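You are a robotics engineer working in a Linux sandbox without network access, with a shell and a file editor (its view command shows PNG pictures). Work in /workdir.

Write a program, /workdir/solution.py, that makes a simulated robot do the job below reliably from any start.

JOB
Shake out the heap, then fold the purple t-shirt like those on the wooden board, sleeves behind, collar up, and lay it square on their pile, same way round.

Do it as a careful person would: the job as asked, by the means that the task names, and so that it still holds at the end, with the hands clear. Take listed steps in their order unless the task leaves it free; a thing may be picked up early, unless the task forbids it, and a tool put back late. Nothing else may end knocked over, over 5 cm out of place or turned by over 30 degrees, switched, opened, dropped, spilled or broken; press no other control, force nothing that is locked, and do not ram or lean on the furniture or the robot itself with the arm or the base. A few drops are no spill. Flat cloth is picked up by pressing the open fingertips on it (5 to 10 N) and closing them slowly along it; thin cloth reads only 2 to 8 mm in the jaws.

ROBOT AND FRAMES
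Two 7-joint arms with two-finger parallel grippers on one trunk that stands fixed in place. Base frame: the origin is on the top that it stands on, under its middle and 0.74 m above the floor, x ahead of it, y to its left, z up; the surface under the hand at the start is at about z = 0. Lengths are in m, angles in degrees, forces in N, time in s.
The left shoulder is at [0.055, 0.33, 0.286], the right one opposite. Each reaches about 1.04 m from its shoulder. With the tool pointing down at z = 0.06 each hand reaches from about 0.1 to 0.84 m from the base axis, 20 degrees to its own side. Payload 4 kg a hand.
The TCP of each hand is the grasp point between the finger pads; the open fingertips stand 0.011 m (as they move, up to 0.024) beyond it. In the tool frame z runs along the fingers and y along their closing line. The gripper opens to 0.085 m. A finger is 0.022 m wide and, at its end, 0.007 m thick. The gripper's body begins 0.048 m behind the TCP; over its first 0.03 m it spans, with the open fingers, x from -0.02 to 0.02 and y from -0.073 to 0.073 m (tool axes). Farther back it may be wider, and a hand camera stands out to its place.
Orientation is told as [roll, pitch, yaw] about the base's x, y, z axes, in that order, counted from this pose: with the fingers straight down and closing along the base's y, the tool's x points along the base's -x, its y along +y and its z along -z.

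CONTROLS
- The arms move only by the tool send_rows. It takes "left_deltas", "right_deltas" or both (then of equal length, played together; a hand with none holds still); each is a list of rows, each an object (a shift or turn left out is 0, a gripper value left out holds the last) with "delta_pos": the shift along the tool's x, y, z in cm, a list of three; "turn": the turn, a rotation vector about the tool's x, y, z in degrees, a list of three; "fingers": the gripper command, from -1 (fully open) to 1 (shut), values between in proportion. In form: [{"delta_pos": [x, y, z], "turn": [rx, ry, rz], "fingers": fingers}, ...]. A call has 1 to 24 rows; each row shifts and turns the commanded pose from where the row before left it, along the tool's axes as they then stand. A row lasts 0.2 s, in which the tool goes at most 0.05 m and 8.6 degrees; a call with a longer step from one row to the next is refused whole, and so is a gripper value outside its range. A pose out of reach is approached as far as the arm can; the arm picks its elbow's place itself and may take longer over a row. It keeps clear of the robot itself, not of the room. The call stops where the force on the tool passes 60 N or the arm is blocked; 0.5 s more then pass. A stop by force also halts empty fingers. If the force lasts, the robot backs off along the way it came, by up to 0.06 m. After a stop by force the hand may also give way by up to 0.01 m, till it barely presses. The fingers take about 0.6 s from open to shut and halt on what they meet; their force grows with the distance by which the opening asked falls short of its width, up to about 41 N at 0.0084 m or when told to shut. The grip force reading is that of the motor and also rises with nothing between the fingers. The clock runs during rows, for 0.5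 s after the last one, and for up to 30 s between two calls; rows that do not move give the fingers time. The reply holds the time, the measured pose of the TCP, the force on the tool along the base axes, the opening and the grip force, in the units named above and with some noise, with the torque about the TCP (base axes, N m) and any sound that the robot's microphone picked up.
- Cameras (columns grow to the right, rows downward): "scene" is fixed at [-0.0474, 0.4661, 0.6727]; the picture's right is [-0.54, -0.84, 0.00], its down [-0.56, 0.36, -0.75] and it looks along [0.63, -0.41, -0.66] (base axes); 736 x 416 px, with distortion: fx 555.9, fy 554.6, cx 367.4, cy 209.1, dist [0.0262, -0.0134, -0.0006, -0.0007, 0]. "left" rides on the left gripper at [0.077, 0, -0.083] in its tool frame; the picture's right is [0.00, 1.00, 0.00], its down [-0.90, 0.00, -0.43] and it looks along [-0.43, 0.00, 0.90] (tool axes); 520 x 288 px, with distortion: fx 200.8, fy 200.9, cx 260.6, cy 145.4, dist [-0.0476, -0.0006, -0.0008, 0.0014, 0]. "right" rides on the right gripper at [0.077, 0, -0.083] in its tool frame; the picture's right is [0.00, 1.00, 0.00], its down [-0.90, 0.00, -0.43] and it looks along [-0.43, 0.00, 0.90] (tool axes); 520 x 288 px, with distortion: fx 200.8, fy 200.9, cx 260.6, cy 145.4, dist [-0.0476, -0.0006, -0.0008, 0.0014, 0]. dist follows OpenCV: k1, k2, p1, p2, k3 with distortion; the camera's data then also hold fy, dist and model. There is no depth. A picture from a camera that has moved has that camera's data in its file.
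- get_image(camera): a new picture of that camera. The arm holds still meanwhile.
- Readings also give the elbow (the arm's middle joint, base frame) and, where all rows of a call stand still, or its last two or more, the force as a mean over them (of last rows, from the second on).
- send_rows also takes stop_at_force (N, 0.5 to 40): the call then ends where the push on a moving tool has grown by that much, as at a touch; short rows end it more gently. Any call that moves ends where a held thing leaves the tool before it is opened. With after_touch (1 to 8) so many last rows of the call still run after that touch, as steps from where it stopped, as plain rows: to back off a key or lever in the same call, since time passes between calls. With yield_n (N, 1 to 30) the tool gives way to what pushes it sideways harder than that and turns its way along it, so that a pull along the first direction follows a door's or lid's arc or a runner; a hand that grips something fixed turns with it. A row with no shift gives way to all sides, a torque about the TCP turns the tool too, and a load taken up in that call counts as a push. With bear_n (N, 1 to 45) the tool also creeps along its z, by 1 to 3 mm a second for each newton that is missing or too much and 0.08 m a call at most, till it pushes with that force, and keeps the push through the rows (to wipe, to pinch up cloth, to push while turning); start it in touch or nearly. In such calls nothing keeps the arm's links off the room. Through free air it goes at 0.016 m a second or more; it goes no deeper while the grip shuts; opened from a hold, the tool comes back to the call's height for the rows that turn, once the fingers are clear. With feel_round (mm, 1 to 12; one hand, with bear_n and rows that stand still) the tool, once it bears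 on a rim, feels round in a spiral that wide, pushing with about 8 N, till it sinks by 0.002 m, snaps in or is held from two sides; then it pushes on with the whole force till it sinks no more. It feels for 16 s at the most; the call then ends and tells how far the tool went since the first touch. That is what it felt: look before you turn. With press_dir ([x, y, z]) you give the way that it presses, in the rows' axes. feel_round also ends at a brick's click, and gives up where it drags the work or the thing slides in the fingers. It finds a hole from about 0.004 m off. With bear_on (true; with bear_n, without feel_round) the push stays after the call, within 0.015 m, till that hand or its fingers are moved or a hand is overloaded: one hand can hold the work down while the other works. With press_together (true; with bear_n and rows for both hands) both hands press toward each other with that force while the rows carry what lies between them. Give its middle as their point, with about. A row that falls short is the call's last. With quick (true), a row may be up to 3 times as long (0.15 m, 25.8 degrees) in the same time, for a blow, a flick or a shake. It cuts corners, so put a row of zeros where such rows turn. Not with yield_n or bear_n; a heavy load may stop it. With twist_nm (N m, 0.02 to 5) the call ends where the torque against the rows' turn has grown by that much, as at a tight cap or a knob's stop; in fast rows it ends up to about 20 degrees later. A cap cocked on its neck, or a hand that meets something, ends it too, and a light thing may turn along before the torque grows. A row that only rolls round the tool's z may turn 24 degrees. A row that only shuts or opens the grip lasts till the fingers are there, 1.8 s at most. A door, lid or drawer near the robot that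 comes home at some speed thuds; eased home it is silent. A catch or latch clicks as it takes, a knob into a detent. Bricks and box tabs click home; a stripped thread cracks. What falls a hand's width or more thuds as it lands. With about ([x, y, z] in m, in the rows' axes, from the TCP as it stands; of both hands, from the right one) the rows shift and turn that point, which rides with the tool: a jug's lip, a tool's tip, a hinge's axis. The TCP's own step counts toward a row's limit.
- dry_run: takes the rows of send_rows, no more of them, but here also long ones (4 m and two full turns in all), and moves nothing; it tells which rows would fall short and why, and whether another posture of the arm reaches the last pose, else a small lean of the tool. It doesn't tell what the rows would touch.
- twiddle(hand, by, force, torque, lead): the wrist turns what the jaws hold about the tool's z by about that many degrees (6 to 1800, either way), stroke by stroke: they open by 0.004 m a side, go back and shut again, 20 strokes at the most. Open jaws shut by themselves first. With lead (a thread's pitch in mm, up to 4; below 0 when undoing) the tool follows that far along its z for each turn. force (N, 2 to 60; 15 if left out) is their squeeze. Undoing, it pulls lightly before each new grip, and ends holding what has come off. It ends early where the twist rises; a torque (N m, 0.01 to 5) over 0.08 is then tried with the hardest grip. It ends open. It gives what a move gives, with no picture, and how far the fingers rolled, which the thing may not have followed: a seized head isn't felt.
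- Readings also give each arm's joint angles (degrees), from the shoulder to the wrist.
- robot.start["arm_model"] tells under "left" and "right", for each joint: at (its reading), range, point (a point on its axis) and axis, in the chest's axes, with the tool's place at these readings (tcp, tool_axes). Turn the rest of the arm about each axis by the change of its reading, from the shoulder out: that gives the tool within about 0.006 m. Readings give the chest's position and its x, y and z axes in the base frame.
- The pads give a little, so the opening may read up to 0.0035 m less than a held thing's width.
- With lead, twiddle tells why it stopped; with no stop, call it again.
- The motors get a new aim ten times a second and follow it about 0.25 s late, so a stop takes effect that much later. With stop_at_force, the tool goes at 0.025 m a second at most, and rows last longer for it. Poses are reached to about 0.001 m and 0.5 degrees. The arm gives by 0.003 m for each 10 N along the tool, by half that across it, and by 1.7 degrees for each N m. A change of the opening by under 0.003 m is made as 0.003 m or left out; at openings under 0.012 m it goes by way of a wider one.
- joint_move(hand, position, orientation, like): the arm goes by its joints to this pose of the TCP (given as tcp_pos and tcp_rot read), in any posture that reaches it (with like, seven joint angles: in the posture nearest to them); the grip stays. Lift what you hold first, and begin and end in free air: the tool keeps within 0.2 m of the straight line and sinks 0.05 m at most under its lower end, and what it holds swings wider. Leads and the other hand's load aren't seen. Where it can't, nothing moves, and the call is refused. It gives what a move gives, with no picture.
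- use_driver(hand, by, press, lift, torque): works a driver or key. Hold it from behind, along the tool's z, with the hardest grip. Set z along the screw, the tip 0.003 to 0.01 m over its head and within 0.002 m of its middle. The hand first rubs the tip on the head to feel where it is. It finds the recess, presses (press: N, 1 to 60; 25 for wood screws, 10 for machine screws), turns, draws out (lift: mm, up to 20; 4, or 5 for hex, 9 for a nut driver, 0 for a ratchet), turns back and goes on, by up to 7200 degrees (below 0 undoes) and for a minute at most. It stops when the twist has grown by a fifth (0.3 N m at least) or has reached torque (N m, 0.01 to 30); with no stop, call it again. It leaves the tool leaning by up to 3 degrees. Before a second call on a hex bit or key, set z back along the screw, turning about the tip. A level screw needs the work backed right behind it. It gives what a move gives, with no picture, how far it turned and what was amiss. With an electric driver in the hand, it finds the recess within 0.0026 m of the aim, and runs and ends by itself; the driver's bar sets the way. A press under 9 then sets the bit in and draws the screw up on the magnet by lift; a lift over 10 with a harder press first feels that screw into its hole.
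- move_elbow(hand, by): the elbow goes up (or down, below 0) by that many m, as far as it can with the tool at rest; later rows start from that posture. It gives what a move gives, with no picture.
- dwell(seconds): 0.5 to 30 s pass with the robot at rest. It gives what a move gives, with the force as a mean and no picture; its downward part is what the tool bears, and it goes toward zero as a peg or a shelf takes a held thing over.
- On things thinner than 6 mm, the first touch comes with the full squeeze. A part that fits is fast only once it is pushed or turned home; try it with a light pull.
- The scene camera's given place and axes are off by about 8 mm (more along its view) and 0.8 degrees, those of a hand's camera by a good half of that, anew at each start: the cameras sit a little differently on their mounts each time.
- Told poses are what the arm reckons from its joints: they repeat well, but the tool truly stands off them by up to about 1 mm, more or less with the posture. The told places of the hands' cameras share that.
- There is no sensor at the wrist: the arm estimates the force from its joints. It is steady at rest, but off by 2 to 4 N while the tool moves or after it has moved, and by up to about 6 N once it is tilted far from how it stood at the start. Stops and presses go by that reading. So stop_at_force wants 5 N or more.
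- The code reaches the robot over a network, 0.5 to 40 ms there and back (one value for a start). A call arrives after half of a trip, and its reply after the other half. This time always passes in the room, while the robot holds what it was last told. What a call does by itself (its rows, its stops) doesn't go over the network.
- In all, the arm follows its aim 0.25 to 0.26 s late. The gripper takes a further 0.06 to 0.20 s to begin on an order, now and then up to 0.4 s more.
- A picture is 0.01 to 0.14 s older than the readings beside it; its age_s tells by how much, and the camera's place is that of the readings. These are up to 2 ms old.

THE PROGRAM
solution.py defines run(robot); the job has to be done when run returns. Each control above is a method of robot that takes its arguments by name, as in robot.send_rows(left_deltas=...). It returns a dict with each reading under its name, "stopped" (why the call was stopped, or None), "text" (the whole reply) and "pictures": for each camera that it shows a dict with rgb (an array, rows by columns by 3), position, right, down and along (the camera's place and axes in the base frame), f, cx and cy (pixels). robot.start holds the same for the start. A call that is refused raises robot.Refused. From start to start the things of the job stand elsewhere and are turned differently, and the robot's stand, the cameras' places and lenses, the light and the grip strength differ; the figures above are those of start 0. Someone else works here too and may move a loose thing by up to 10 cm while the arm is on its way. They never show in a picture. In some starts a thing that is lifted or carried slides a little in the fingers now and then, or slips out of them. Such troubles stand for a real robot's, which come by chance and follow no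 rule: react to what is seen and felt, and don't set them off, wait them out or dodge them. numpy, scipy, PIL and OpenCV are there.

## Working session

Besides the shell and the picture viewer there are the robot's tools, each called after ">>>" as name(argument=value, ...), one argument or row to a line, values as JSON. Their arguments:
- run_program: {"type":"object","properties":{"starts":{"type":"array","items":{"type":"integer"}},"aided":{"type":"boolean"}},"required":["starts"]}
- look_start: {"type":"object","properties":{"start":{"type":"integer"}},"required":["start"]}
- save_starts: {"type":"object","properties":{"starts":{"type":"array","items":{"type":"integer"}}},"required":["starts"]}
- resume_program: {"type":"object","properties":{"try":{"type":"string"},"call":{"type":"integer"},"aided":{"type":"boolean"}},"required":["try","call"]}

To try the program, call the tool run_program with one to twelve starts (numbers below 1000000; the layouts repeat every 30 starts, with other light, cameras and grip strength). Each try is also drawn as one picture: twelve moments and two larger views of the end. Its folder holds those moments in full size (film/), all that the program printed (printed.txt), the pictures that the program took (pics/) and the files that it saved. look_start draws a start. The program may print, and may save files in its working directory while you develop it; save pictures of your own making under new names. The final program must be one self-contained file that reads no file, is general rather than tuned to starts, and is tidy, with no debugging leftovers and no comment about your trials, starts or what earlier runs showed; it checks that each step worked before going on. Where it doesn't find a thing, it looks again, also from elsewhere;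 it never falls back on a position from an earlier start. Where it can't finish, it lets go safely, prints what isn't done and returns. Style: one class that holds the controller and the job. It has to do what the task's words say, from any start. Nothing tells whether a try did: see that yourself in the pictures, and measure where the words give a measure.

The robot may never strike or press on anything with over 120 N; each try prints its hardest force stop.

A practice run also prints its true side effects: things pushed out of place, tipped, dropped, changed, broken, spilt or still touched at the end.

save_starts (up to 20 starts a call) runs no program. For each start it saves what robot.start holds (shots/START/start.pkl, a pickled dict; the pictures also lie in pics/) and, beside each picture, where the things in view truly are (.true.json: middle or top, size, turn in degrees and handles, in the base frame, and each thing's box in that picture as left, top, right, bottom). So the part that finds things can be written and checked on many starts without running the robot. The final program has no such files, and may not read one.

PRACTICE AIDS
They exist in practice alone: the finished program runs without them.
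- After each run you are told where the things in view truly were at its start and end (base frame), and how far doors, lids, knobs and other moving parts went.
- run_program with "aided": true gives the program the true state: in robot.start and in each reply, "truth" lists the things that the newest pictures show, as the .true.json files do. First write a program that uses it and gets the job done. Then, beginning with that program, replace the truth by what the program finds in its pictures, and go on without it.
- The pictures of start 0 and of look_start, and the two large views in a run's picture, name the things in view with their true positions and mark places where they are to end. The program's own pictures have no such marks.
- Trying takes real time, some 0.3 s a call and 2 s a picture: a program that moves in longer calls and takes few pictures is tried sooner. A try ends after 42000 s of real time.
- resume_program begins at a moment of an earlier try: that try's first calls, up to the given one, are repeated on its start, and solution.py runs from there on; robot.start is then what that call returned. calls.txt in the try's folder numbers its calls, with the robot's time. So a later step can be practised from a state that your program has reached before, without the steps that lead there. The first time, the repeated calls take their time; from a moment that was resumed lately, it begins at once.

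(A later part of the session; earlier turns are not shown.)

```bash
cd /workdir && cat src/00_head.py src/10_plan.py
```

```text
"""Shake out a t-shirt, fold it and lay it on the pile, with two arms that stand in a corner.

Places are in the table's frame: the base frame turned so that x points at the right wall and y at
the left wall. Lengths are in m, angles in degrees. A pose is a pair (place, rotation matrix).
"""
from collections import namedtuple

import cv2
import numpy as np
from scipy import ndimage
from scipy.spatial.transform import Rotation

HANDS = ("left", "right")
OTHER = {"left": "right", "right": "left"}
X, Y, UP = np.eye(3)
TOOL_AT_REST = np.diag([-1.0, 1.0, -1.0])
ROW_TIME, MAX_ROWS, FULL_OPENING = 0.2, 24, 0.085
CAMERA_PLACE = np.array([0.077, 0.0, -0.083])
CAMERA_ALONG, CAMERA_UP = np.array([-0.43, 0.0, 0.90]), np.array([0.90, 0.0, 0.43])
# Balls (place in the tool frame, radius) that cover the fingers, the gripper and its cameras.
HAND_BALLS = np.array([
    [0, 0, -0.005, 0.018], [0, 0.04, -0.055, 0.026], [0, -0.04, -0.055, 0.026],
    [0, 0, -0.105, 0.042], [0.077, 0, -0.088, 0.024], [0.06, 0.025, -0.155, 0.026],
    [0.06, -0.025, -0.155, 0.026], [0, 0, -0.17, 0.04], [0, 0, -0.24, 0.04]])
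POST_TOP, SHELF_DEPTH, SHELF_HEIGHT, PINBOARD_DEPTH = 0.90, 0.20, 0.865, 0.015

# A waypoint. The planner may shift it (m; one value or three), spin it about the vertical and
# lean it (degrees) by about so much; a tied waypoint is changed just like the one before it.
Way = namedtuple("Way", "p R shift spin lean tied", defaults=(0.0, 0.0, 0.0, False))


class Setback(Exception):
    """A step did not work; the job goes on from what is seen next."""


def unit(v):
    v = np.asarray(v, float)
    return v / np.maximum(np.linalg.norm(v, axis=-1, keepdims=True), 1e-12)


def toward(azimuth, elevation=0.0):
    a, e = np.radians([azimuth, elevation])
    return np.array([np.cos(a) * np.cos(e), np.sin(a) * np.cos(e), np.sin(e)])


def azimuth(v):
    return float(np.degrees(np.arctan2(v[1], v[0])))


def at(p, z):
    """The place over p at the height z."""
    return np.array([p[0], p[1], z], float)


def turn(vector):
    """The rotation matrices of rotation vectors in degrees."""
    v = np.asarray(vector, float)
    return Rotation.from_rotvec(v.reshape(-1, 3), degrees=True).as_matrix().reshape(v.shape + (3,))


def turn_of(R):
    """The rotation vectors in degrees of rotation matrices."""
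    w = np.stack([R[..., 2, 1] - R[..., 1, 2], R[..., 0, 2] - R[..., 2, 0],
                  R[..., 1, 0] - R[..., 0, 1]], -1) / 2
    cosine = (R[..., 0, 0] + R[..., 1, 1] + R[..., 2, 2] - 1) / 2
    return unit(w) * np.degrees(np.arctan2(np.linalg.norm(w, axis=-1), cosine))[..., None]


def frame(z, x):
    """The rotation with this z axis and its x axis as near to x as may be."""
    z = unit(z)
    x = unit(x - z * np.dot(x, z))
    return np.stack([x, np.cross(z, x), z], 1)


def down(camera_side, lean=0.0, lean_to=0.0):
    """The tool pointing down, its camera toward an azimuth, the fingers leant toward another."""
    return turn(lean * toward(lean_to - 90)) @ frame(-UP, toward(camera_side))


def looking(place, target, picture_up):
    """The tool pose that sets its camera at a place and aims it at a target."""
    place = np.asarray(place, float)
    R = frame(target - place, picture_up) @ frame(CAMERA_ALONG, CAMERA_UP).T
    return place - R @ CAMERA_PLACE, R


def tip_reach(opening):
    """How far the fingertips stand beyond the TCP at an opening."""
    return 0.024 - 0.057 * (1 - np.sqrt(1 - ((opening / 2 - 0.0062) / 0.057) ** 2))


def project(picture, points):
    """The pixels of points; those that the camera cannot see land far outside the picture."""
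    d = np.asarray(points, float) - picture["position"]
    depth = d @ picture["along"]
    x, y = (d @ picture[k] / np.maximum(depth, 1e-3) for k in ("right", "down"))
    k1, k2, p1, p2, k3 = picture["dist"]
    r2 = x * x + y * y
    gain = 1 + r2 * (k1 + r2 * (k2 + r2 * k3))
    u = picture["f"] * (x * gain + 2 * p1 * x * y + p2 * (r2 + 2 * x * x)) + picture["cx"]
    v = picture["fy"] * (y * gain + p1 * (r2 + 2 * y * y) + 2 * p2 * x * y) + picture["cy"]
    widest = 1.6 * (picture["cx"] ** 2 + picture["cy"] ** 2) / picture["f"] ** 2
    return np.where(((depth < 0.01) | (r2 > widest))[..., None], -1e4, np.stack([u, v], -1))


def rays(picture, pixels):
    pixels = np.asarray(pixels, float)
    K = np.array([[picture["f"], 0, picture["cx"]], [0, picture["fy"], picture["cy"]], [0, 0, 1]])
    n = cv2.undistortPoints(pixels.reshape(-1, 1, 2), K, np.array(picture["dist"], float))
    n = n.reshape(pixels.shape)
    return unit(n[..., :1] * picture["right"] + n[..., 1:] * picture["down"] + picture["along"])


def on_level(picture, pixels, z):
    """Where the rays of pixels meet the level plane at the height z."""
    d = rays(picture, pixels)
    return picture["position"] + d * ((z - picture["position"][2]) / d[..., 2])[..., None]


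def sample(picture, values, points):
    """Per-pixel values as seen at a 2D array of points; NaN outside the picture."""
    uv = project(picture, points).astype(np.float32)
    return cv2.remap(values.astype(np.float32), uv[..., 0], uv[..., 1], cv2.INTER_LINEAR,
                     borderValue=(np.nan,) * 4)


def purple(picture):
    r, g, b = cv2.split(cv2.GaussianBlur(picture["rgb"].astype(np.float32), (0, 0), 0.8) + 4)
    return (b > 1.13 * g) & (b > 0.93 * r) & (r > 0.98 * g) & (b > 22)


class ShirtFolder:
    """The controller of both arms and the job."""

    def __init__(self, robot):
        self.robot = robot
        self.reading = robot.start
        self.random = np.random.default_rng(0)
        self.to_table = np.eye(3)
        self.walls = None
        self.obstacles = np.zeros((0, 4))
        self.find_corner()
        self.arms = {hand: self.arm_model(hand) for hand in HANDS}
        self.aim = {hand: self.pose(hand) for hand in HANDS}
        self.holding = set()

    # ---------------------------------------------------------------- kinematics

    def arm_model(self, hand):
        start = self.robot.start
        model = start["arm_model"][hand]
        axes = np.array(start["chest axes"]) @ self.to_table.T
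        origin = self.to_table @ start["chest position"]
        axis = unit(model["axis"] @ axes)
        tool = np.array(model["tool_axes"]) @ axes
        return dict(at=np.array(model["at"]), range=np.array(model["range"]), axis=axis,
                    cross=np.array([np.cross(np.eye(3), a) for a in axis]),
                    point=model["point"] @ axes + origin, tcp=model["tcp"] @ axes + origin,
                    tool=frame(tool[2], tool[0]))

    def forward(self, hand, q):
        """For n postures: the TCP, the tool's axes, and the joints' points and axes."""
        arm, n = self.arms[hand], len(q)
        angle = np.radians(q - arm["at"])[:, :, None, None]
        K = arm["cross"]
        turns = np.eye(3) + np.sin(angle) * K + (1 - np.cos(angle)) * (K @ K)
        R, shift = np.tile(np.eye(3), (n, 1, 1)), np.zeros((n, 3))
        points, axes = np.empty((2, n, 7, 3))
        for i in range(7):
            points[:, i], axes[:, i] = R @ arm["point"][i] + shift, R @ arm["axis"][i]
            R = R @ turns[:, i]
            shift = points[:, i] - R @ arm["point"][i]
        return R @ arm["tcp"] + shift, R @ arm["tool"], points, axes

    def follow(self, hand, q, p, R, steps, bounded=False):
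        """Postures that reach the poses with the least joint motion, as the arm itself does."""
        limits = self.arms[hand]["range"]
        for _ in range(steps):
            tcp, tool, points, axes = self.forward(hand, q)
            error = np.hstack([p - tcp, 0.3 * np.radians(turn_of(R @ tool.transpose(0, 2, 1)))])
            J = np.concatenate([np.cross(axes, tcp[:, None] - points), 0.3 * axes], 2)
            gram = J.transpose(0, 2, 1) @ J + 1e-4 * np.eye(6)
            dq = np.degrees(J @ np.linalg.solve(gram, error[..., None]))[..., 0]
            q = q + dq * np.minimum(1, 30 / (np.abs(dq).max(1, keepdims=True) + 1e-9))
            if bounded:
                q = np.clip(q, limits[:, 0] + 5, limits[:, 1] - 5)
        return q

    def body(self, hand, q):
        """For n postures: the TCP, the tool's axes and balls (n, m, 4) that cover the arm."""
        tcp, tool, points, axes = self.forward(hand, q)
        shoulder, elbow, wrist = points[:, 1], points[:, 3], points[:, 5]
        centres = [shoulder * [1, 1, k] for k in (0.2, 0.45, 0.72)]
        centres += [shoulder + (elbow - shoulder) * k for k in (0, 0.2, 0.4, 0.6, 0.8)]
        centres += [elbow + axes[:, 3] * k for k in (-0.02, 0.02)]
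        centres += [elbow + (wrist - elbow) * k for k in (0.25, 0.5, 0.75, 1)]
        radii = np.r_[[0.05] * 3, 0.06, [0.05] * 6, [0.045] * 4, HAND_BALLS[:, 3]]
        held = tcp[:, None] + HAND_BALLS[:, :3] @ tool.transpose(0, 2, 1)
        centres = np.concatenate([np.stack(centres, 1), held], 1)
        return tcp, tool, np.dstack([centres, np.tile(radii, (len(q), 1))])

    @staticmethod
    def ball_gap(a, b):
        square = ((a[..., :3] ** 2).sum(-1)[:, :, None] + (b[..., :3] ** 2).sum(-1)[:, None]
                  - 2 * a[..., :3] @ b[..., :3].transpose(0, 2, 1))
        return (np.sqrt(np.abs(square)) - a[:, :, None, 3] - b[:, None, :, 3]).min((1, 2))

    def gaps(self, hand, q, balls, others, obstacles):
        """The room (n, kinds) that postures leave to the room, the robot and the joints' ends."""
        moving = balls[:, 4:]
        x, y, z, r = np.moveaxis(moving, 2, 0)
        shelf = np.maximum(self.walls[0] - SHELF_DEPTH - x, SHELF_HEIGHT - z)
        right_wall = self.walls[0] - x - PINBOARD_DEPTH * (z > 0.2)
        radial = np.hypot(x, y)
        post = np.minimum(np.maximum(radial - 0.025, z - POST_TOP),
                          np.maximum(radial - 0.075, z - 0.11))
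        room = np.minimum(np.minimum(shelf, right_wall), self.walls[1] - y)
        limits = self.arms[hand]["range"]
        ends = np.minimum(q - limits[:, 0], limits[:, 1] - q)
        ends[:, 3] = np.minimum(ends[:, 3], q[:, 3] - 12)
        kinds = [(room - r).min(1), (post - r).min(1), np.delete(z - r, 10, 1).min(1) + 0.015,
                 self.ball_gap(balls, others), self.ball_gap(balls[:, 13:], balls[:, :7]) - 0.02,
                 ends.min(1) / 300]
        if len(obstacles):
            kinds.append(self.ball_gap(moving, obstacles[None]))
        return np.stack(kinds, 1)

    # ---------------------------------------------------------------- planning

    def rollout(self, start, poses, obstacles):
        """Follow n paths (per hand: places, rotations) from postures; their costs and least gaps."""
        n = len(next(iter(start.values())))
        q = dict(start)
        balls = {h: self.body(h, self.joints(h)[None])[2] for h in HANDS if h not in q}
        cost, least = np.zeros(n), np.full(n, np.inf)
        for k in range(next(iter(poses.values()))[0].shape[1] - 1):
            legs = {h: (P[:, k + 1] - P[:, k], turn_of(R[:, k + 1] @ R[:, k].transpose(0, 2, 1)))
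                    for h, (P, R) in poses.items()}
            steps = int(max(np.percentile(np.maximum(np.linalg.norm(d, axis=1) / 0.07,
                                                     np.linalg.norm(w, axis=1) / 18), 80)
                            for d, w in legs.values())) + 1
            for share in np.arange(1, steps + 1) / steps:
                miss = {}
                for h, (d, w) in legs.items():
                    p, R = poses[h][0][:, k] + d * share, turn(w * share) @ poses[h][1][:, k]
                    before, q[h] = q[h], self.follow(h, q[h], p, R, 2)
                    tcp, tool, balls[h] = self.body(h, q[h])
                    miss[h] = (np.linalg.norm(tcp - p, axis=1)
                               + 0.2 * np.linalg.norm(tool - R, axis=(1, 2)))
                    cost += ((q[h] - before) ** 2).sum(1) / 4000
                for h in legs:
                    gaps = self.gaps(h, q[h], balls[h], balls[OTHER[h]], obstacles[h])
                    gaps = np.c_[gaps, 0.045 - 4 * miss[h]]
                    cost += (np.maximum(0.035 - gaps, 0) ** 2).sum(1) * 3000
                    least = np.minimum(least, gaps.min(1))
        return cost + 3000 * np.maximum(0.012 - least, 0), least, q

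    def vary(self, ways, noise, flip):
        """Places (n, k, 3) and rotations (n, k, 3, 3) of waypoints changed by noise (n, k, 6)."""
        places, rotations = [], []
        for k, way in enumerate(ways):
            if not way.tied:
                shift = noise[:, k, :3] * way.shift
                change = turn(noise[:, k, 3:] * [way.lean, way.lean, 0]) @ turn(
                    noise[:, k, 3:] * [0, 0, way.spin])
            places.append(way.p + shift)
            rotations.append(change @ way.R * np.where(flip[:, None, None], [-1, -1, 1], 1))
        return np.stack(places, 1), np.stack(rotations, 1)

    def plan(self, ways, free=(), flips=(), rounds=12, size=96):
        """Fit waypoints to the arms and the room.

        A free hand begins at its first waypoint, in a posture that is chosen here; if it is among
        flips, it may be rolled by half a turn. Gives each hand's poses and its first posture.
        """
        rnd, now = self.random, {h: self.joints(h) for h in ways}
        obstacles = {h: self.obstacles[:0] if h in self.holding else self.obstacles for h in ways}
        noise = {h: rnd.normal(0, 0.45, (size, len(w), 6)) for h, w in ways.items()}
        flip = {h: (rnd.random(size) < 0.5) & (h in flips) for h in ways}
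        start = {h: np.tile(now[h], (size, 1)) for h in ways}
        for h in ways:
            noise[h][:size // 4] = 0
            if h in free:
                start[h] += rnd.normal(0, 1, (size, 7)) * rnd.uniform(0, 70, (size, 1))
        for generation in range(rounds):
            poses, cost = {}, np.zeros(size)
            for h in ways:
                P, R = self.vary(ways[h], noise[h], flip[h])
                slack = np.array([np.r_[np.ones(3) * w.shift, w.lean, w.lean, w.spin] * (not w.tied)
                                  for w in ways[h]]) > 0
                cost += 2 * ((noise[h] * slack) ** 2).sum((1, 2))
                if h in free:
                    start[h] = self.follow(h, start[h], P[:, 0], R[:, 0],
                                           6 if generation else 16, bounded=True)
                    cost += ((start[h] - now[h]) ** 2 @ [1, 1, 1, 1, 0.7, 0.7, 0.2]) / 6000
                    first = P[:, :1], R[:, :1]
                else:
                    first = [np.repeat(x[None, None], size, 0) for x in self.aim[h]]
                poses[h] = np.concatenate([first[0], P], 1), np.concatenate([first[1], R], 1)
            path_cost, least, _ = self.rollout(start, poses, obstacles)
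            order = np.argsort(cost + path_cost)
            best = order[0]
            result = ({h: list(zip(P[best, 1:], R[best, 1:])) for h, (P, R) in poses.items()},
                      {h: start[h][best] for h in free})
            if least[best] > (0.025, 0.018, 0.012)[min(generation // 3, 2)] and generation > 1:
                break
            parents = order[np.r_[np.arange(6), rnd.integers(0, 12, size - 6)]]
            scale = np.r_[np.zeros(6), rnd.uniform(0.03, 0.45, size - 6)]
            for h in ways:
                change = rnd.normal(0, 1, noise[h].shape) * (rnd.random(noise[h].shape) < 0.5)
                noise[h] = np.clip(noise[h][parents] + change * scale[:, None, None], -1, 1)
                flip[h], start[h] = flip[h][parents], start[h][parents]
                if h in free:
                    start[h] += rnd.normal(0, 50, (size, 7)) * scale[:, None]
        self.plan_gap = least[best]
        if least[best] < 0.003:
            raise Setback("there is no room for a move")
        return result

    def joint_path(self, hand, goal):
        """Postures that lead the arm through free air to the goal, on straight lines of joints."""
        now, limits = self.joints(hand), self.arms[hand]["range"]
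        others = self.body(OTHER[hand], self.joints(OTHER[hand])[None])[2]

        def room(q):
            tcp, _, balls = self.body(hand, q)
            gaps = self.gaps(hand, q, balls, others, self.obstacles)
            return np.minimum(gaps.min(1), tcp[:, 2] - 0.06)

        needed = min(0.02, room(np.array([now, goal])).min() - 0.004)
        shares = np.linspace(0, 1, 9)[1:, None]
        for count, spread in ((1, 0), (60, 15), (150, 30), (300, 45), (400, 60)):
            vias = now + (goal - now) * np.array([[1 / 3], [2 / 3]]) + spread * (
                self.random.normal(0, 0.8, (count, 1, 7)) + self.random.normal(0, 0.4, (count, 2, 7)))
            vias = np.clip(vias, limits[:, 0] + 8, limits[:, 1] - 8)
            knots = np.concatenate([np.tile(now, (count, 1, 1)), vias, np.tile(goal, (count, 1, 1))], 1)
            legs = np.diff(knots, axis=1)
            dense = knots[:, :-1, None] + legs[:, :, None] * shares
            clear = room(dense.reshape(-1, 7)).reshape(count, -1).min(1) >= needed
            if clear.any():
                best = np.where(clear, np.linalg.norm(legs, axis=2).sum(1), np.inf).argmin()
                return knots[best, 1:]
        raise Setback("there is no free way for the %s arm" % hand)
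```

```bash
cd /workdir && cat src/20_move.py src/30_see.py dev/dbg.py dev/b.sh dev/e5.py dev/fake.py
```

```text
    # ---------------------------------------------------------------- motion

    def joints(self, hand):
        return np.array(self.reading[hand + "_joint angles"], float)

    def pose(self, hand):
        R = Rotation.from_euler("xyz", self.reading[hand + "_tcp_rot"], degrees=True).as_matrix()
        return self.to_table @ self.reading[hand + "_tcp_pos"], self.to_table @ R @ TOOL_AT_REST

    def send(self, rows, openings=None, **options):
        """Send one pose a row for each hand, with openings (one, or one a row). True if all ran."""
        for first in range(0, len(next(iter(rows.values()))), MAX_ROWS):
            deltas = {}
            for hand, poses in rows.items():
                deltas[hand + "_deltas"] = chunk = []
                for i, (p, R) in list(enumerate(poses))[first:first + MAX_ROWS]:
                    p0, R0 = self.aim[hand]
                    chunk.append({"delta_pos": (100 * R0.T @ (p - p0)).tolist(),
                                  "turn": turn_of(R0.T @ R).tolist()})
                    if openings and hand in openings:
                        opening = np.broadcast_to(openings[hand], len(poses))[i]
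                        chunk[-1]["fingers"] = float(np.clip(1 - 2 * opening / FULL_OPENING, -1, 1))
                    self.aim[hand] = p, R
            self.reading = self.robot.send_rows(**deltas, **options)
            cut = bool(self.reading["stopped"]) or "out of reach" in self.reading["text"]
            if cut or "bear_n" in options:
                self.aim.update({hand: self.pose(hand) for hand in rows})
            if cut:
                return False
        return True

    def rows_along(self, poses, speed=0.23, spin=40.0, ease=0.0):
        """Rows through each hand's poses, in step; ease is the time taken to get up to speed."""
        knots = {h: [self.aim[h]] + list(path) for h, path in poses.items()}
        legs = {h: [(b[0] - a[0], turn_of(b[1] @ a[1].T)) for a, b in zip(path, path[1:])]
                for h, path in knots.items()}
        lasts = np.max([[max(np.linalg.norm(d) / speed, np.linalg.norm(w) / spin, 1e-4)
                         for d, w in path] for path in legs.values()], 0)
        times = np.r_[0, np.cumsum(lasts)]
        pace = np.ones(int(np.ceil(times[-1] / ROW_TIME)))
        pace = np.convolve(pace, np.ones(1 + int(round(ease / ROW_TIME))))
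        rows = {h: [] for h in poses}
        for time in np.cumsum(pace) / pace.sum() * times[-1]:
            k = min(np.searchsorted(times, time) - 1, len(lasts) - 1)
            share = (time - times[k]) / lasts[k]
            for h in poses:
                (p, R), (d, w) = knots[h][k], legs[h][k]
                rows[h].append((p + d * share, turn(w * share) @ R))
        return rows

    def move(self, poses, speed=0.23, spin=40.0, ease=0.0, openings=None):
        if not self.send(self.rows_along(poses, speed, spin, ease), openings):
            raise Setback("a move was cut short: %s" % (self.reading["stopped"] or "out of reach"))

    def go(self, ways, **options):
        """Plan through the waypoints from where the hands are, and move."""
        self.move(self.plan(ways)[0], **options)

    def set_joints(self, hand, q):
        tcp, tool = (x[0] for x in self.forward(hand, q[None])[:2])
        angles = Rotation.from_matrix(self.to_table.T @ tool @ TOOL_AT_REST).as_euler("xyz", True)
        try:
            self.reading = self.robot.joint_move(hand=hand, position=(self.to_table.T @ tcp).tolist(),
                                                 orientation=angles.tolist(), like=q.tolist())
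        except self.robot.Refused as refusal:
            raise Setback("a posture was refused: %s" % refusal)
        self.aim[hand] = self.pose(hand)
        if self.reading["stopped"]:
            raise Setback("a move was cut short: %s" % self.reading["stopped"])

    def travel(self, hand, goal, pose, opening=None):
        """Take a hand through free air to a pose in the posture goal: by rows, else by joints."""
        now = self.joints(hand)
        knots = np.vstack([now, self.joint_path(hand, goal)])
        dense = np.vstack([np.linspace(a, b, int(np.abs(b - a).max() / 20) + 2)[1:]
                           for a, b in zip(knots, knots[1:])])
        P, R = self.forward(hand, np.vstack([now, dense]))[:2]
        _, least, end = self.rollout({hand: now[None]}, {hand: (P[None], R[None])},
                                     {hand: self.obstacles})
        openings = None if opening is None else {hand: opening}
        if least[0] > 0.012 and np.abs(end[hand][0] - goal).max() < 70:
            rows = self.rows_along({hand: list(zip(P[1:-1], R[1:-1])) + [pose]}, 0.3, 75.0, 0.2)
            if not self.send(rows, openings, quick=True):
                raise Setback("a move through free air was cut short")
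            if np.abs(self.joints(hand) - goal).max() < 8:
                return
            knots = np.vstack([now, self.joint_path(hand, goal)])
        straight = np.abs(np.diff(knots[1:], 2, axis=0)).max() < 1e-6
        here = self.joints(hand)
        for knot in knots[-1:] if straight else knots[1:]:
            for q in np.linspace(here, knot, int(np.abs(knot - here).max() / 60) + 2)[1:]:
                self.set_joints(hand, q)
            here = knot
        self.move({hand: [pose]}, openings=openings)

    def begin(self, ways, free=None, flips=(), opening=None):
        """Plan, bring the free hands to their first waypoints, and give the planned poses."""
        free = tuple(ways) if free is None else free
        poses, postures = self.plan(ways, free, flips)
        order = list(free)
        if len(order) == 2:
            try:
                self.joint_path(order[0], postures[order[0]])
            except Setback:
                order.reverse()
        for hand in order:
            self.travel(hand, postures[hand], poses[hand][0], opening)
        return poses

    def pinch(self, hands, opening, height=0.0, rows=4):
        """Shut the fingers while their tips stay at a height."""
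        widths = np.r_[np.linspace(opening, 0, rows + 1), 0, 0]
        poses = {}
        for hand in hands:
            p, R = self.aim[hand]
            tip = at(p + R[:, 2] * tip_reach(opening), height)
            poses[hand] = [(tip - R[:, 2] * (tip_reach(w) + 2e-4 * (i % 2)), R)
                           for i, w in enumerate(widths[:-1])]
        self.send(poses, {hand: widths[1:] for hand in hands})
        self.holding.update(hands)

    # ---------------------------------------------------------------- vision

    def in_table_frame(self, picture):
        turned = {k: self.to_table @ picture[k] for k in ("position", "right", "down", "along")}
        return {**picture, **turned}

    def picture(self, camera):
        return self.in_table_frame(self.robot.get_image(camera=camera)["pictures"][camera])

    def find_corner(self):
        """Set the table's frame and the walls from where the wood's colour ends in two lines."""
        pictures = [self.robot.start["pictures"][hand] for hand in HANDS]
        warmth = []
        for picture in pictures:
            rgb = cv2.GaussianBlur(picture["rgb"].astype(np.float32), (0, 0), 1) + 2
            hidden = ndimage.binary_dilation(purple(picture) | (rgb.max(2) < 55), iterations=4)
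            warmth.append(np.where(hidden, np.nan, np.log(rgb[..., 0] / rgb[..., 2])))
        across, along = np.arange(0.25, 0.9, 0.002), np.arange(-0.35, 0.9, 0.006)
        found = []
        for angle in np.arange(33.0, 58.0):
            axes, edges = turn(angle * UP), []
            for normal, side in (axes[:2], axes[1::-1]):
                points = across[:, None, None] * normal + along[:, None] * side
                maps = [sample(p, w, points) for p, w in zip(pictures, warmth)]
                drop = sum(np.clip(np.nan_to_num(m[:-6] - m[6:]), -0.15, 0.15).sum(1) for m in maps)
                edges.append((drop.max(), across[3 + drop.argmax()]))
            found.append((edges[0][0] + edges[1][0], angle, edges[0][1], edges[1][1]))
        _, angle, *walls = max(found)
        self.to_table, self.walls = turn(angle * UP), np.array(walls)



# ---- dev harness
import time as _time, json as _json, pickle as _pickle
np.set_printoptions(precision=3,suppress=True,linewidth=200)
_ARM={'arm_model': {'left': {'at': [-94.68, -24.51, -62.26, 112.91, -21.89, 79.83, -141.24], 'range': [[-175.0, 175.0], [-126.0, 126.0], [-175.0, 175.0], [2.0, 145.0], [-175.0, 175.0], [-117.0, 117.0], [-175.0, 175.0]], 'point': [[0.06, 0.33, -0.1283], [0.0546, 0.3296, 0.0], [0.0554, 0.2421, 0.1915], [0.0659, 0.1502, 0.3806], [0.2293, 0.2738, 0.3415], [0.3107, 0.339, 0.3228], [0.3108, 0.3389, 0.1553]], 'axis': [[0.0, 0.0, -1.0], [-0.9967, -0.0816, 0.0], [0.0338, -0.4134, 0.9099], [-0.5297, 0.7646, 0.3671], [0.7675, 0.6163, -0.1763], [-0.6261, 0.7798, 0.0002], [0.0001, 0.0003, -1.0]], 'slides': [False, False, False, False, False, False, False], 'tcp': [0.3108, 0.3389, 0.0133], 'tool_axes': [[-1.0, -0.0001, -0.0001], [-0.0001, 1.0, 0.0003], [0.0001, 0.0003, -1.0]]}, 'right': {'at': [51.75, 26.92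, 0.88, 74.52, -0.41, 78.53, 129.1], 'range': [[-175.0, 175.0], [-126.0, 126.0], [-175.0, 175.0], [2.0, 145.0], [-175.0, 175.0], [-117.0, 117.0], [-175.0, 175.0]], 'point': [[0.06, -0.33, -0.1283], [0.0642, -0.3333, 0.0], [0.1282, -0.2625, 0.1876], [0.1822, -0.1837, 0.3752], [0.3061, -0.0211, 0.3338], [0.3715, 0.0595, 0.3127], [0.3714, 0.0597, 0.1453]], 'axis': [[0.0, 0.0, 1.0], [-0.7853, 0.6191, 0.0], [-0.2803, -0.3556, -0.8916], [-0.7768, 0.6297, -0.0069], [-0.6183, -0.7605, 0.1984], [-0.7759, 0.6308, 0.0001], [-0.0002, -0.0004, 1.0]], 'slides': [False, False, False, False, False, False, False], 'tcp': [0.3714, 0.0598, 0.0032], 'tool_axes': [[-1.0, 0.0003, -0.0002], [0.0003, 1.0, 0.0004], [0.0002, 0.0004, -1.0]]}}, 'chest axes': [[1.0, -0.0002, 0.0], [0.0002, 1.0, 0.0], [0.0, 0.0, 1.0]], 'chest position': [0.0, -0.0, 0.286]}
class Rob:
    def __init__(s,r,n0=0):
        s.r=r; s.Refused=r.Refused; s.start=dict(r.start); s.n=n0; s.t0=_time.time(); s.job=None; s.truth=r.start.get('truth'); s.quiet=False
        if 'arm_model' not in s.start or s.start['time_s']>0: s.start.update(_ARM)
    def __getattr__(s,name):
        def f(**kw):
            L=getattr(s.r,name)(**kw); s.n+=1; j=s.job; T=j.to_table if j else np.eye(3)
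            if name=='get_image':
                s.truth=L.get('truth') or s.truth; msg=''
                for t in L.get('truth') or []:
                    if 'own_corners' in t: msg=f"own {(np.array(t['own_corners'])@T.T).round(3).tolist()} neck {(T@t['neck']).round(3)} open {t['lies_open']}"
                print(f"#{s.n} pic {kw['camera']}",msg); return L
            hs=[h for h in HANDS if h+'_deltas' in kw or kw.get('hand')==h]
            ex=' '.join(l for l in L['text'].split('\n') if 'reach' in l or 'sound' in l or 'heard' in l)
            if not s.quiet or ex or L['stopped']: print(f"#{s.n} t{L['time_s']} rt{_time.time()-s.t0:.0f} {name[:4]}",*[f"{h[0]}{T@L[h+'_tcp_pos']} q{np.round(L[h+'_joint angles']).astype(int).tolist()} Fz{L[h+'_wrist_force'][2]} w{L[h+'_grip_width']}" for h in hs],L['stopped'] or '',ex)
            return L
        return f
class Dev(ShirtFolder):
    def __init__(s,robot,walls=None,n0=0):
        s.fixed=walls; r=Rob(robot,n0); super().__init__(r); r.job=s
    def find_corner(s):
        if s.fixed is None: super().find_corner(); print('walls',s.walls,azimuth(s.to_table[:,0]))
        else: s.to_table=turn(45*UP); s.walls=np.array(s.fixed)
    def plan(s,*a,**k):
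        t=_time.process_time()
        try: return super().plan(*a,**k)
        finally: print(f'  plan gap {s.plan_gap:.3f} in {_time.process_time()-t:.1f}s')
    def true(s):
        t=[t for t in s.robot.truth if 'own_corners' in t][0]
        return np.array(t['own_corners'])@s.to_table.T,s.to_table@t['neck'],s.to_table@t['centre']
    def view(s,h,place,target,up,shift=.06,spin=15,lean=15):
        s.begin({h:[Way(*looking(place,np.array(target,float),up),shift,spin,lean)]}); return s.picture(h)
V=lambda *a:np.array(a,float)

import sys as _sys, traceback as _tb, os as _os
def run(robot):
    if not _os.environ.get('FAKE'): _sys.stdout=open('log.txt','w',buffering=1)
    try: exp(robot)
    except Exception as e:
        print(''.join(_tb.format_exception(e)[-4:])); _sys.__stdout__.write('ERR %r\n'%e)
_LAY={0.311:0,0.3567:1,0.2557:2,0.2924:3,0.2492:4,0.3289:5,0.4042:6,0.307:7,0.2041:8,0.2354:9,0.2643:10,0.2322:11,0.3621:12,0.2457:13,0.2537:14,0.2822:15,0.2154:16,0.2437:17,0.3123:18,0.2339:19}
def layout(robot): return _LAY[min(_LAY,key=lambda k:abs(k-robot.start['left_tcp_pos'][0]))]
#!/bin/bash
# b.sh            -> final solution ; b.sh dev/eN.py -> dev build
cd /workdir
if [ $# -eq 0 ]; then cat src/*.py > solution.py; else cat src/[0-8]*.py dev/dbg.py "$@" > solution.py; fi
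python3 -c "import ast;ast.parse(open('solution.py').read())"
FAKE=bool(_os.environ.get('FAKE'))
def pick(c,h,g,side,w=.05,z=.002,then=(),spin=20,lean=15,over=.13):
    P=c.begin({h:[Way(at(g,over),down(side),0,spin,lean),Way(at(g,z+.001+tip_reach(w)),down(side),tied=True),Way(at(g,over),down(side),tied=True),*then]},opening=w,flips=(h,))[h]
    c.picture(h)
    p,R=P[1]; c.move({h:[(at(g,z+.001)-R[:,2]*tip_reach(w),R)]})
    c.pinch([h],w,z,rows=2)
    return P[2:]
def lift_heap(c):
    own,neck,mid=c.true()
    s=own[2]; d=unit(at(s-mid,0)); g=s-d*.015; a=azimuth(d)
    c.begin({'right':[Way(V(.38,-.03,.33),down(20),.04,30,15)]})
    P=c.begin({'left':[Way(at(g,.2),down(a),0,15,10),Way(at(g,.003+tip_reach(.06)),down(a),tied=True),Way(V(.2,.2,.4),down(0),.05,20,20),Way(V(.17,.2,.7),down(0,60,0),.04,20,20),Way(V(.2,.17,.88),down(0,95,0),.01,20,15)]},opening=.06)['left']
    c.move({'left':P[1:2]})
    c.pinch(['left'],.06,.002,rows=2)
    c.move({'left':P[2:]},ease=.4)
def exp(robot):
    c=Dev(robot); L=layout(robot)
    lift_heap(c)
    c.picture('scene')
    c.go({'left':[Way(V(.22,.15,.8),down(0,85,0),0,15,15),Way(V(.14,.24,.65),down(0,60,0),0,20,25),Way(V(.03,.32,.5),down(0,30,0),.01,30,25)]},ease=.4)
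    c.obstacles=np.array([[.03,.32,.4,.05],[.05,.3,.25,.08],[.08,.28,.1,.08]])
    c.view('right',V(.3,.1,.3),V(.17,.2,0),V(-1,1,0),shift=.03)
    own,neck,mid=c.true(); c.obstacles=c.obstacles[:2]
    k=3 if L in (5,10,0) else 0
    g=V(.2,.15,0) if FAKE else own[k]
    d=unit(at(V(.08,.28,0)-g,0)); g=g+d*.015
    P=pick(c,'right',g,azimuth(-d),z=max(.002,g[2]-.01)); c.move({'right':P})
    c.obstacles=c.obstacles[:0]
    if k==3:
        W=lambda s,x,z,l:Way(toward(45)*x+toward(135)*s*.3+UP*z,down(45+s*45,l,45+s*45),.01,40,25)
        c.go({'left':[Way(V(.05,.3,.6),down(0,50,0),.05,40,25),W(1,.25,.72,70)],'right':[Way(V(.3,.1,.45),c.aim['right'][1],.05,40,25),W(-1,.25,.72,70)]},ease=.4)
        c.picture('scene'); c.picture('left'); c.picture('right')
    else:
        c.send({'left':[c.aim['left']]*2},{'left':.06}); c.holding.discard('left')
        c.begin({'left':[Way(V(-.1,.3,.55),down(0,30,0),.05,40,25)]})
        c.go({'right':[Way(V(.22,.15,.45),down(90),.03,90,25),Way(V(.17,.2,.7),down(100,60,100),.03,40,25),Way(V(.15,.22,.88),down(110,95,110),.02,40,20)]},ease=.4)
        c.picture('scene')
        c.obstacles=np.array([[.15,.22,z,.09] for z in (.2,.35,.5,.65)])
        c.view('left',V(-.25,.1,.45),V(.15,.22,.45),Y)
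# kinematics-only stand-in to check motion plans
import sys,pickle; sys.path.insert(0,'/workdir/dev')
from lib import *
class Fake:
    class Refused(Exception): pass
    def __init__(s,i=0,q=None):
        s.start=pickle.load(open(f'/workdir/shots/{i}/start.pkl','rb')); s.L=dict(s.start); s.arm={h:Arm(h) for h in HANDS}
        s.start['truth']=json.load(open(f'/workdir/shots/{i}/pics/000_left.true.json'))['things']
        if q:
            for h in q: s.set(h,np.array(q[h],float))
            s.start.update(s.L)
        s.cmd={h:(np.array(s.L[h+'_tcp_pos']),Rm(*s.L[h+'_tcp_rot'])) for h in HANDS}
    def set(s,h,q):
        t,R,_,_=s.arm[h].fk(q); s.L[h+'_tcp_pos']=list(t); s.L[h+'_tcp_rot']=list(rpy(R)); s.L[h+'_joint angles']=list(q)
    def send_rows(s,left_deltas=None,right_deltas=None,**kw):
        s.L=dict(s.L); s.L['text']=''
        for h,rows in (('left',left_deltas),('right',right_deltas)):
            if not rows: continue
            p,R=s.cmd[h]; q=s.L[h+'_joint angles']
            for r in rows:
                k=3 if kw.get('quick') else 1
                assert np.linalg.norm(r['delta_pos'])<=5*k and np.linalg.norm(r['turn'])<=8.6*k,r
                p=p+R@np.array(r['delta_pos'])/100; R=R@Rot.from_rotvec(np.radians(r['turn'])).as_matrix()
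                q,ok=s.arm[h].ik(p,R,q)
                if not ok: s.L['text']='out of reach'; p,R=s.arm[h].fk(q)[:2]; break
            s.cmd[h]=(p,R); s.set(h,q)
        s.L['time_s']=round(s.L['time_s']+.5+.2*len(left_deltas or right_deltas),1)
        return s.L
    def joint_move(s,hand,position,orientation,like=None):
        q,ok=s.arm[hand].ik(np.array(position),Rm(*orientation),like,200)
        s.L=dict(s.L); s.set(hand,q); s.cmd[hand]=s.arm[hand].fk(q)[:2]; return s.L
    def move_elbow(s,**k): return s.L
    def dwell(s,seconds): return s.L
    def get_image(s,camera): return s.start
if __name__=='__main__':
    import os; os.environ['FAKE']='1'
    g={}; exec(open('/workdir/solution.py').read(),g); g['run'](Fake(int(sys.argv[1]),eval(sys.argv[2]) if len(sys.argv)>2 else None))
```

View /workdir/start0/pics/000_scene.png

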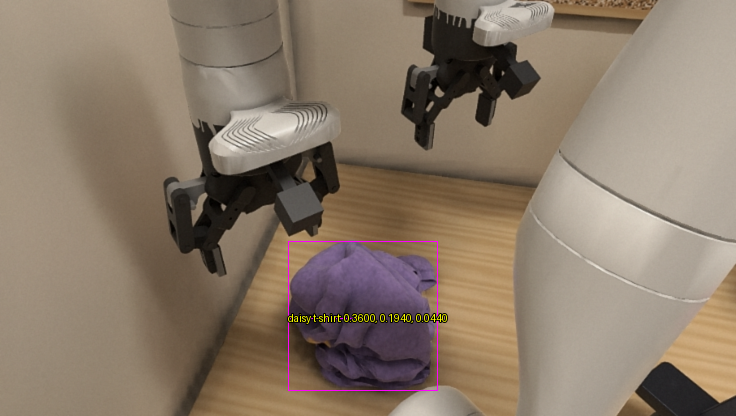

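```bash
cd /workdir && ls runs runs/009* runs/009*/* | head -120; cat shots/0/pics/000_left.true.json; cat dev/mont.py dev/geo.py
```

```text
runs/009_start0/calls.txt
runs/009_start0/film.png
runs/009_start0/printed.txt
runs/009_start0/solution.py
runs/009_start2/calls.txt
runs/009_start2/film.png
runs/009_start2/printed.txt
runs/009_start2/solution.py
runs/009_start5/calls.txt
runs/009_start5/film.png
runs/009_start5/printed.txt
runs/009_start5/solution.py
runs/009_start8/calls.txt
runs/009_start8/film.png
runs/009_start8/printed.txt
runs/009_start8/solution.py

runs:
002_start1
003_start0
004_start0
005_start0
006_start0
007_start0
008_start1
008_start10
008_start13
008_start17
008_start2
008_start3
008_start4
008_start5
008_start6
008_start7
008_start8
008_start9
009_start0
009_start2
009_start5
009_start8

runs/009_start0:
calls.txt
film
film.png
pics
printed.txt
solution.py

runs/009_start0/film:
00_0s.png
01_0s.png
02_0s.png
03_6s.png
04_6s.png
05_6s.png
06_6s.png
07_6s.png
08_6s.png
09_9s.png
10_9s.png
11_9s.png

runs/009_start0/pics:
000_left.json
000_left.png
000_right.json
000_right.png
000_scene.json
000_scene.png

runs/009_start2:
calls.txt
film
film.png
pics
printed.txt
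solution.py

runs/009_start2/film:
00_0s.png
01_5s.png
02_5s.png
03_14s.png
04_22s.png
05_27s.png
06_27s.png
07_27s.png
08_32s.png
09_32s.png
10_32s.png
11_33s.png

runs/009_start2/pics:
000_left.json
000_left.png
000_right.json
000_right.png
000_scene.json
000_scene.png
005_right.json
005_right.png
015_right.json
015_right.png
016_scene.json
016_scene.png
019_right.json
019_right.png
020_scene.json
020_scene.png
021_left.json
021_left.png

runs/009_start5:
calls.txt
film
film.png
pics
printed.txt
solution.py
{"time_s": 0.0, "things": [{"name": "daisy t-shirt", "centre": [0.36, 0.194, 0.044], "corners": [[0.35, 0.292, 0.062], [0.246, 0.179, 0.003], [0.421, 0.044, 0.007], [0.491, 0.184, 0.002]], "top_z": 0.145, "own_corners": [[0.3, 0.12, 0.004], [0.354, 0.215, 0.002], [0.396, 0.046, 0.012], [0.269, 0.186, 0.001]], "lies_open": 0.12, "neck": [0.46, 0.251, 0.004], "box": [118, 57, 234, 184]}]}import sys,glob
from PIL import Image, ImageDraw
def mont(files,out,cols=3,w=None):
    ims=[Image.open(f).convert('RGB') for f in files]
    w=w or max(i.width for i in ims)
    ims=[i.resize((w,int(i.height*w/i.width)),Image.LANCZOS) for i in ims]
    h=max(i.height for i in ims)
    W=Image.new('RGB',(w*cols,h*((len(ims)+cols-1)//cols)))
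    d=ImageDraw.Draw(W)
    for j,(i,f) in enumerate(zip(ims,files)):
        W.paste(i,((j%cols)*w,(j//cols)*h)); d.text(((j%cols)*w+2,(j//cols)*h+2),f.split('/')[-1][:-4],fill=(255,255,0))
    W.save(out)
if __name__=='__main__':
    mont(sys.argv[3:],'/workdir/pics/m.png',int(sys.argv[1]),int(sys.argv[2]))
import numpy as np, json, pickle, cv2
from PIL import Image
def load(png):
    d=json.load(open(png[:-4]+'.json')); d={k:(np.array(v) if isinstance(v,list) else v) for k,v in d.items()}
    d['rgb']=np.array(Image.open(png).convert('RGB')); return d
def project(c,P):
    P=np.asarray(P,float)-c['position']
    z=P@c['along']; x=P@c['right']/z; y=P@c['down']/z
    k1,k2,p1,p2,k3=c['dist']; r2=x*x+y*y
    g=1+k1*r2+k2*r2**2+k3*r2**3
    xd=x*g+2*p1*x*y+p2*(r2+2*x*x); yd=y*g+p1*(r2+2*y*y)+2*p2*x*y
    u=c['f']*xd+c['cx']; v=c['fy']*yd+c['cy']
    bad=(z<0.01)|(r2>(3.5 if c['f']<300 else 1))
    return np.stack([np.where(bad,-1e4,u),np.where(bad,-1e4,v)],-1)
def rays(c,uv):
    uv=np.asarray(uv,float); K=np.array([[c['f'],0,c['cx']],[0,c['fy'],c['cy']],[0,0,1]])
    n=cv2.undistortPointsIter(uv.reshape(-1,1,2),K,np.array(c['dist'],float),None,None,(3,30,1e-9)).reshape(uv.shape)
    return n[...,:1]*c['right']+n[...,1:]*c['down']+c['along']
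def onplane(c,uv,z=0):
    d=rays(c,uv); t=(z-c['position'][2])/d[...,2]
    return c['position']+d*t[...,None]
def top(c,z=0,x=(-0.8,0.9),y=(-0.9,0.8),res=0.002):
    xs=np.arange(x[1],x[0],-res); ys=np.arange(y[1],y[0],-res)
    X,Y=np.meshgrid(xs,ys,indexing='ij')
    uv=project(c,np.stack([X,Y,np.full_like(X,z)],-1)).astype(np.float32)
    return cv2.remap(c['rgb'],uv[...,0],uv[...,1],cv2.INTER_LINEAR)
def grid(im,x=(-0.8,0.9),y=(-0.9,0.8),res=0.002,step=0.1):
    im=im.copy()
    for a in np.arange(np.ceil(x[0]/step)*step,x[1],step):
        r=int(round((x[1]-a)/res)); 
        if 0<=r<im.shape[0]: im[r]=im[r]*0.6+np.array([0,100,100]); cv2.putText(im,'%.1f'%a,(2,r),0,0.4,(255,255,0))
    for a in np.arange(np.ceil(y[0]/step)*step,y[1],step):
        r=int(round((y[1]-a)/res)); 
        if 0<=r<im.shape[1]: im[:,r]=im[:,r]*0.6+np.array([0,100,100]); cv2.putText(im,'%.1f'%a,(r,12),0,0.4,(255,255,0))
    return im
```

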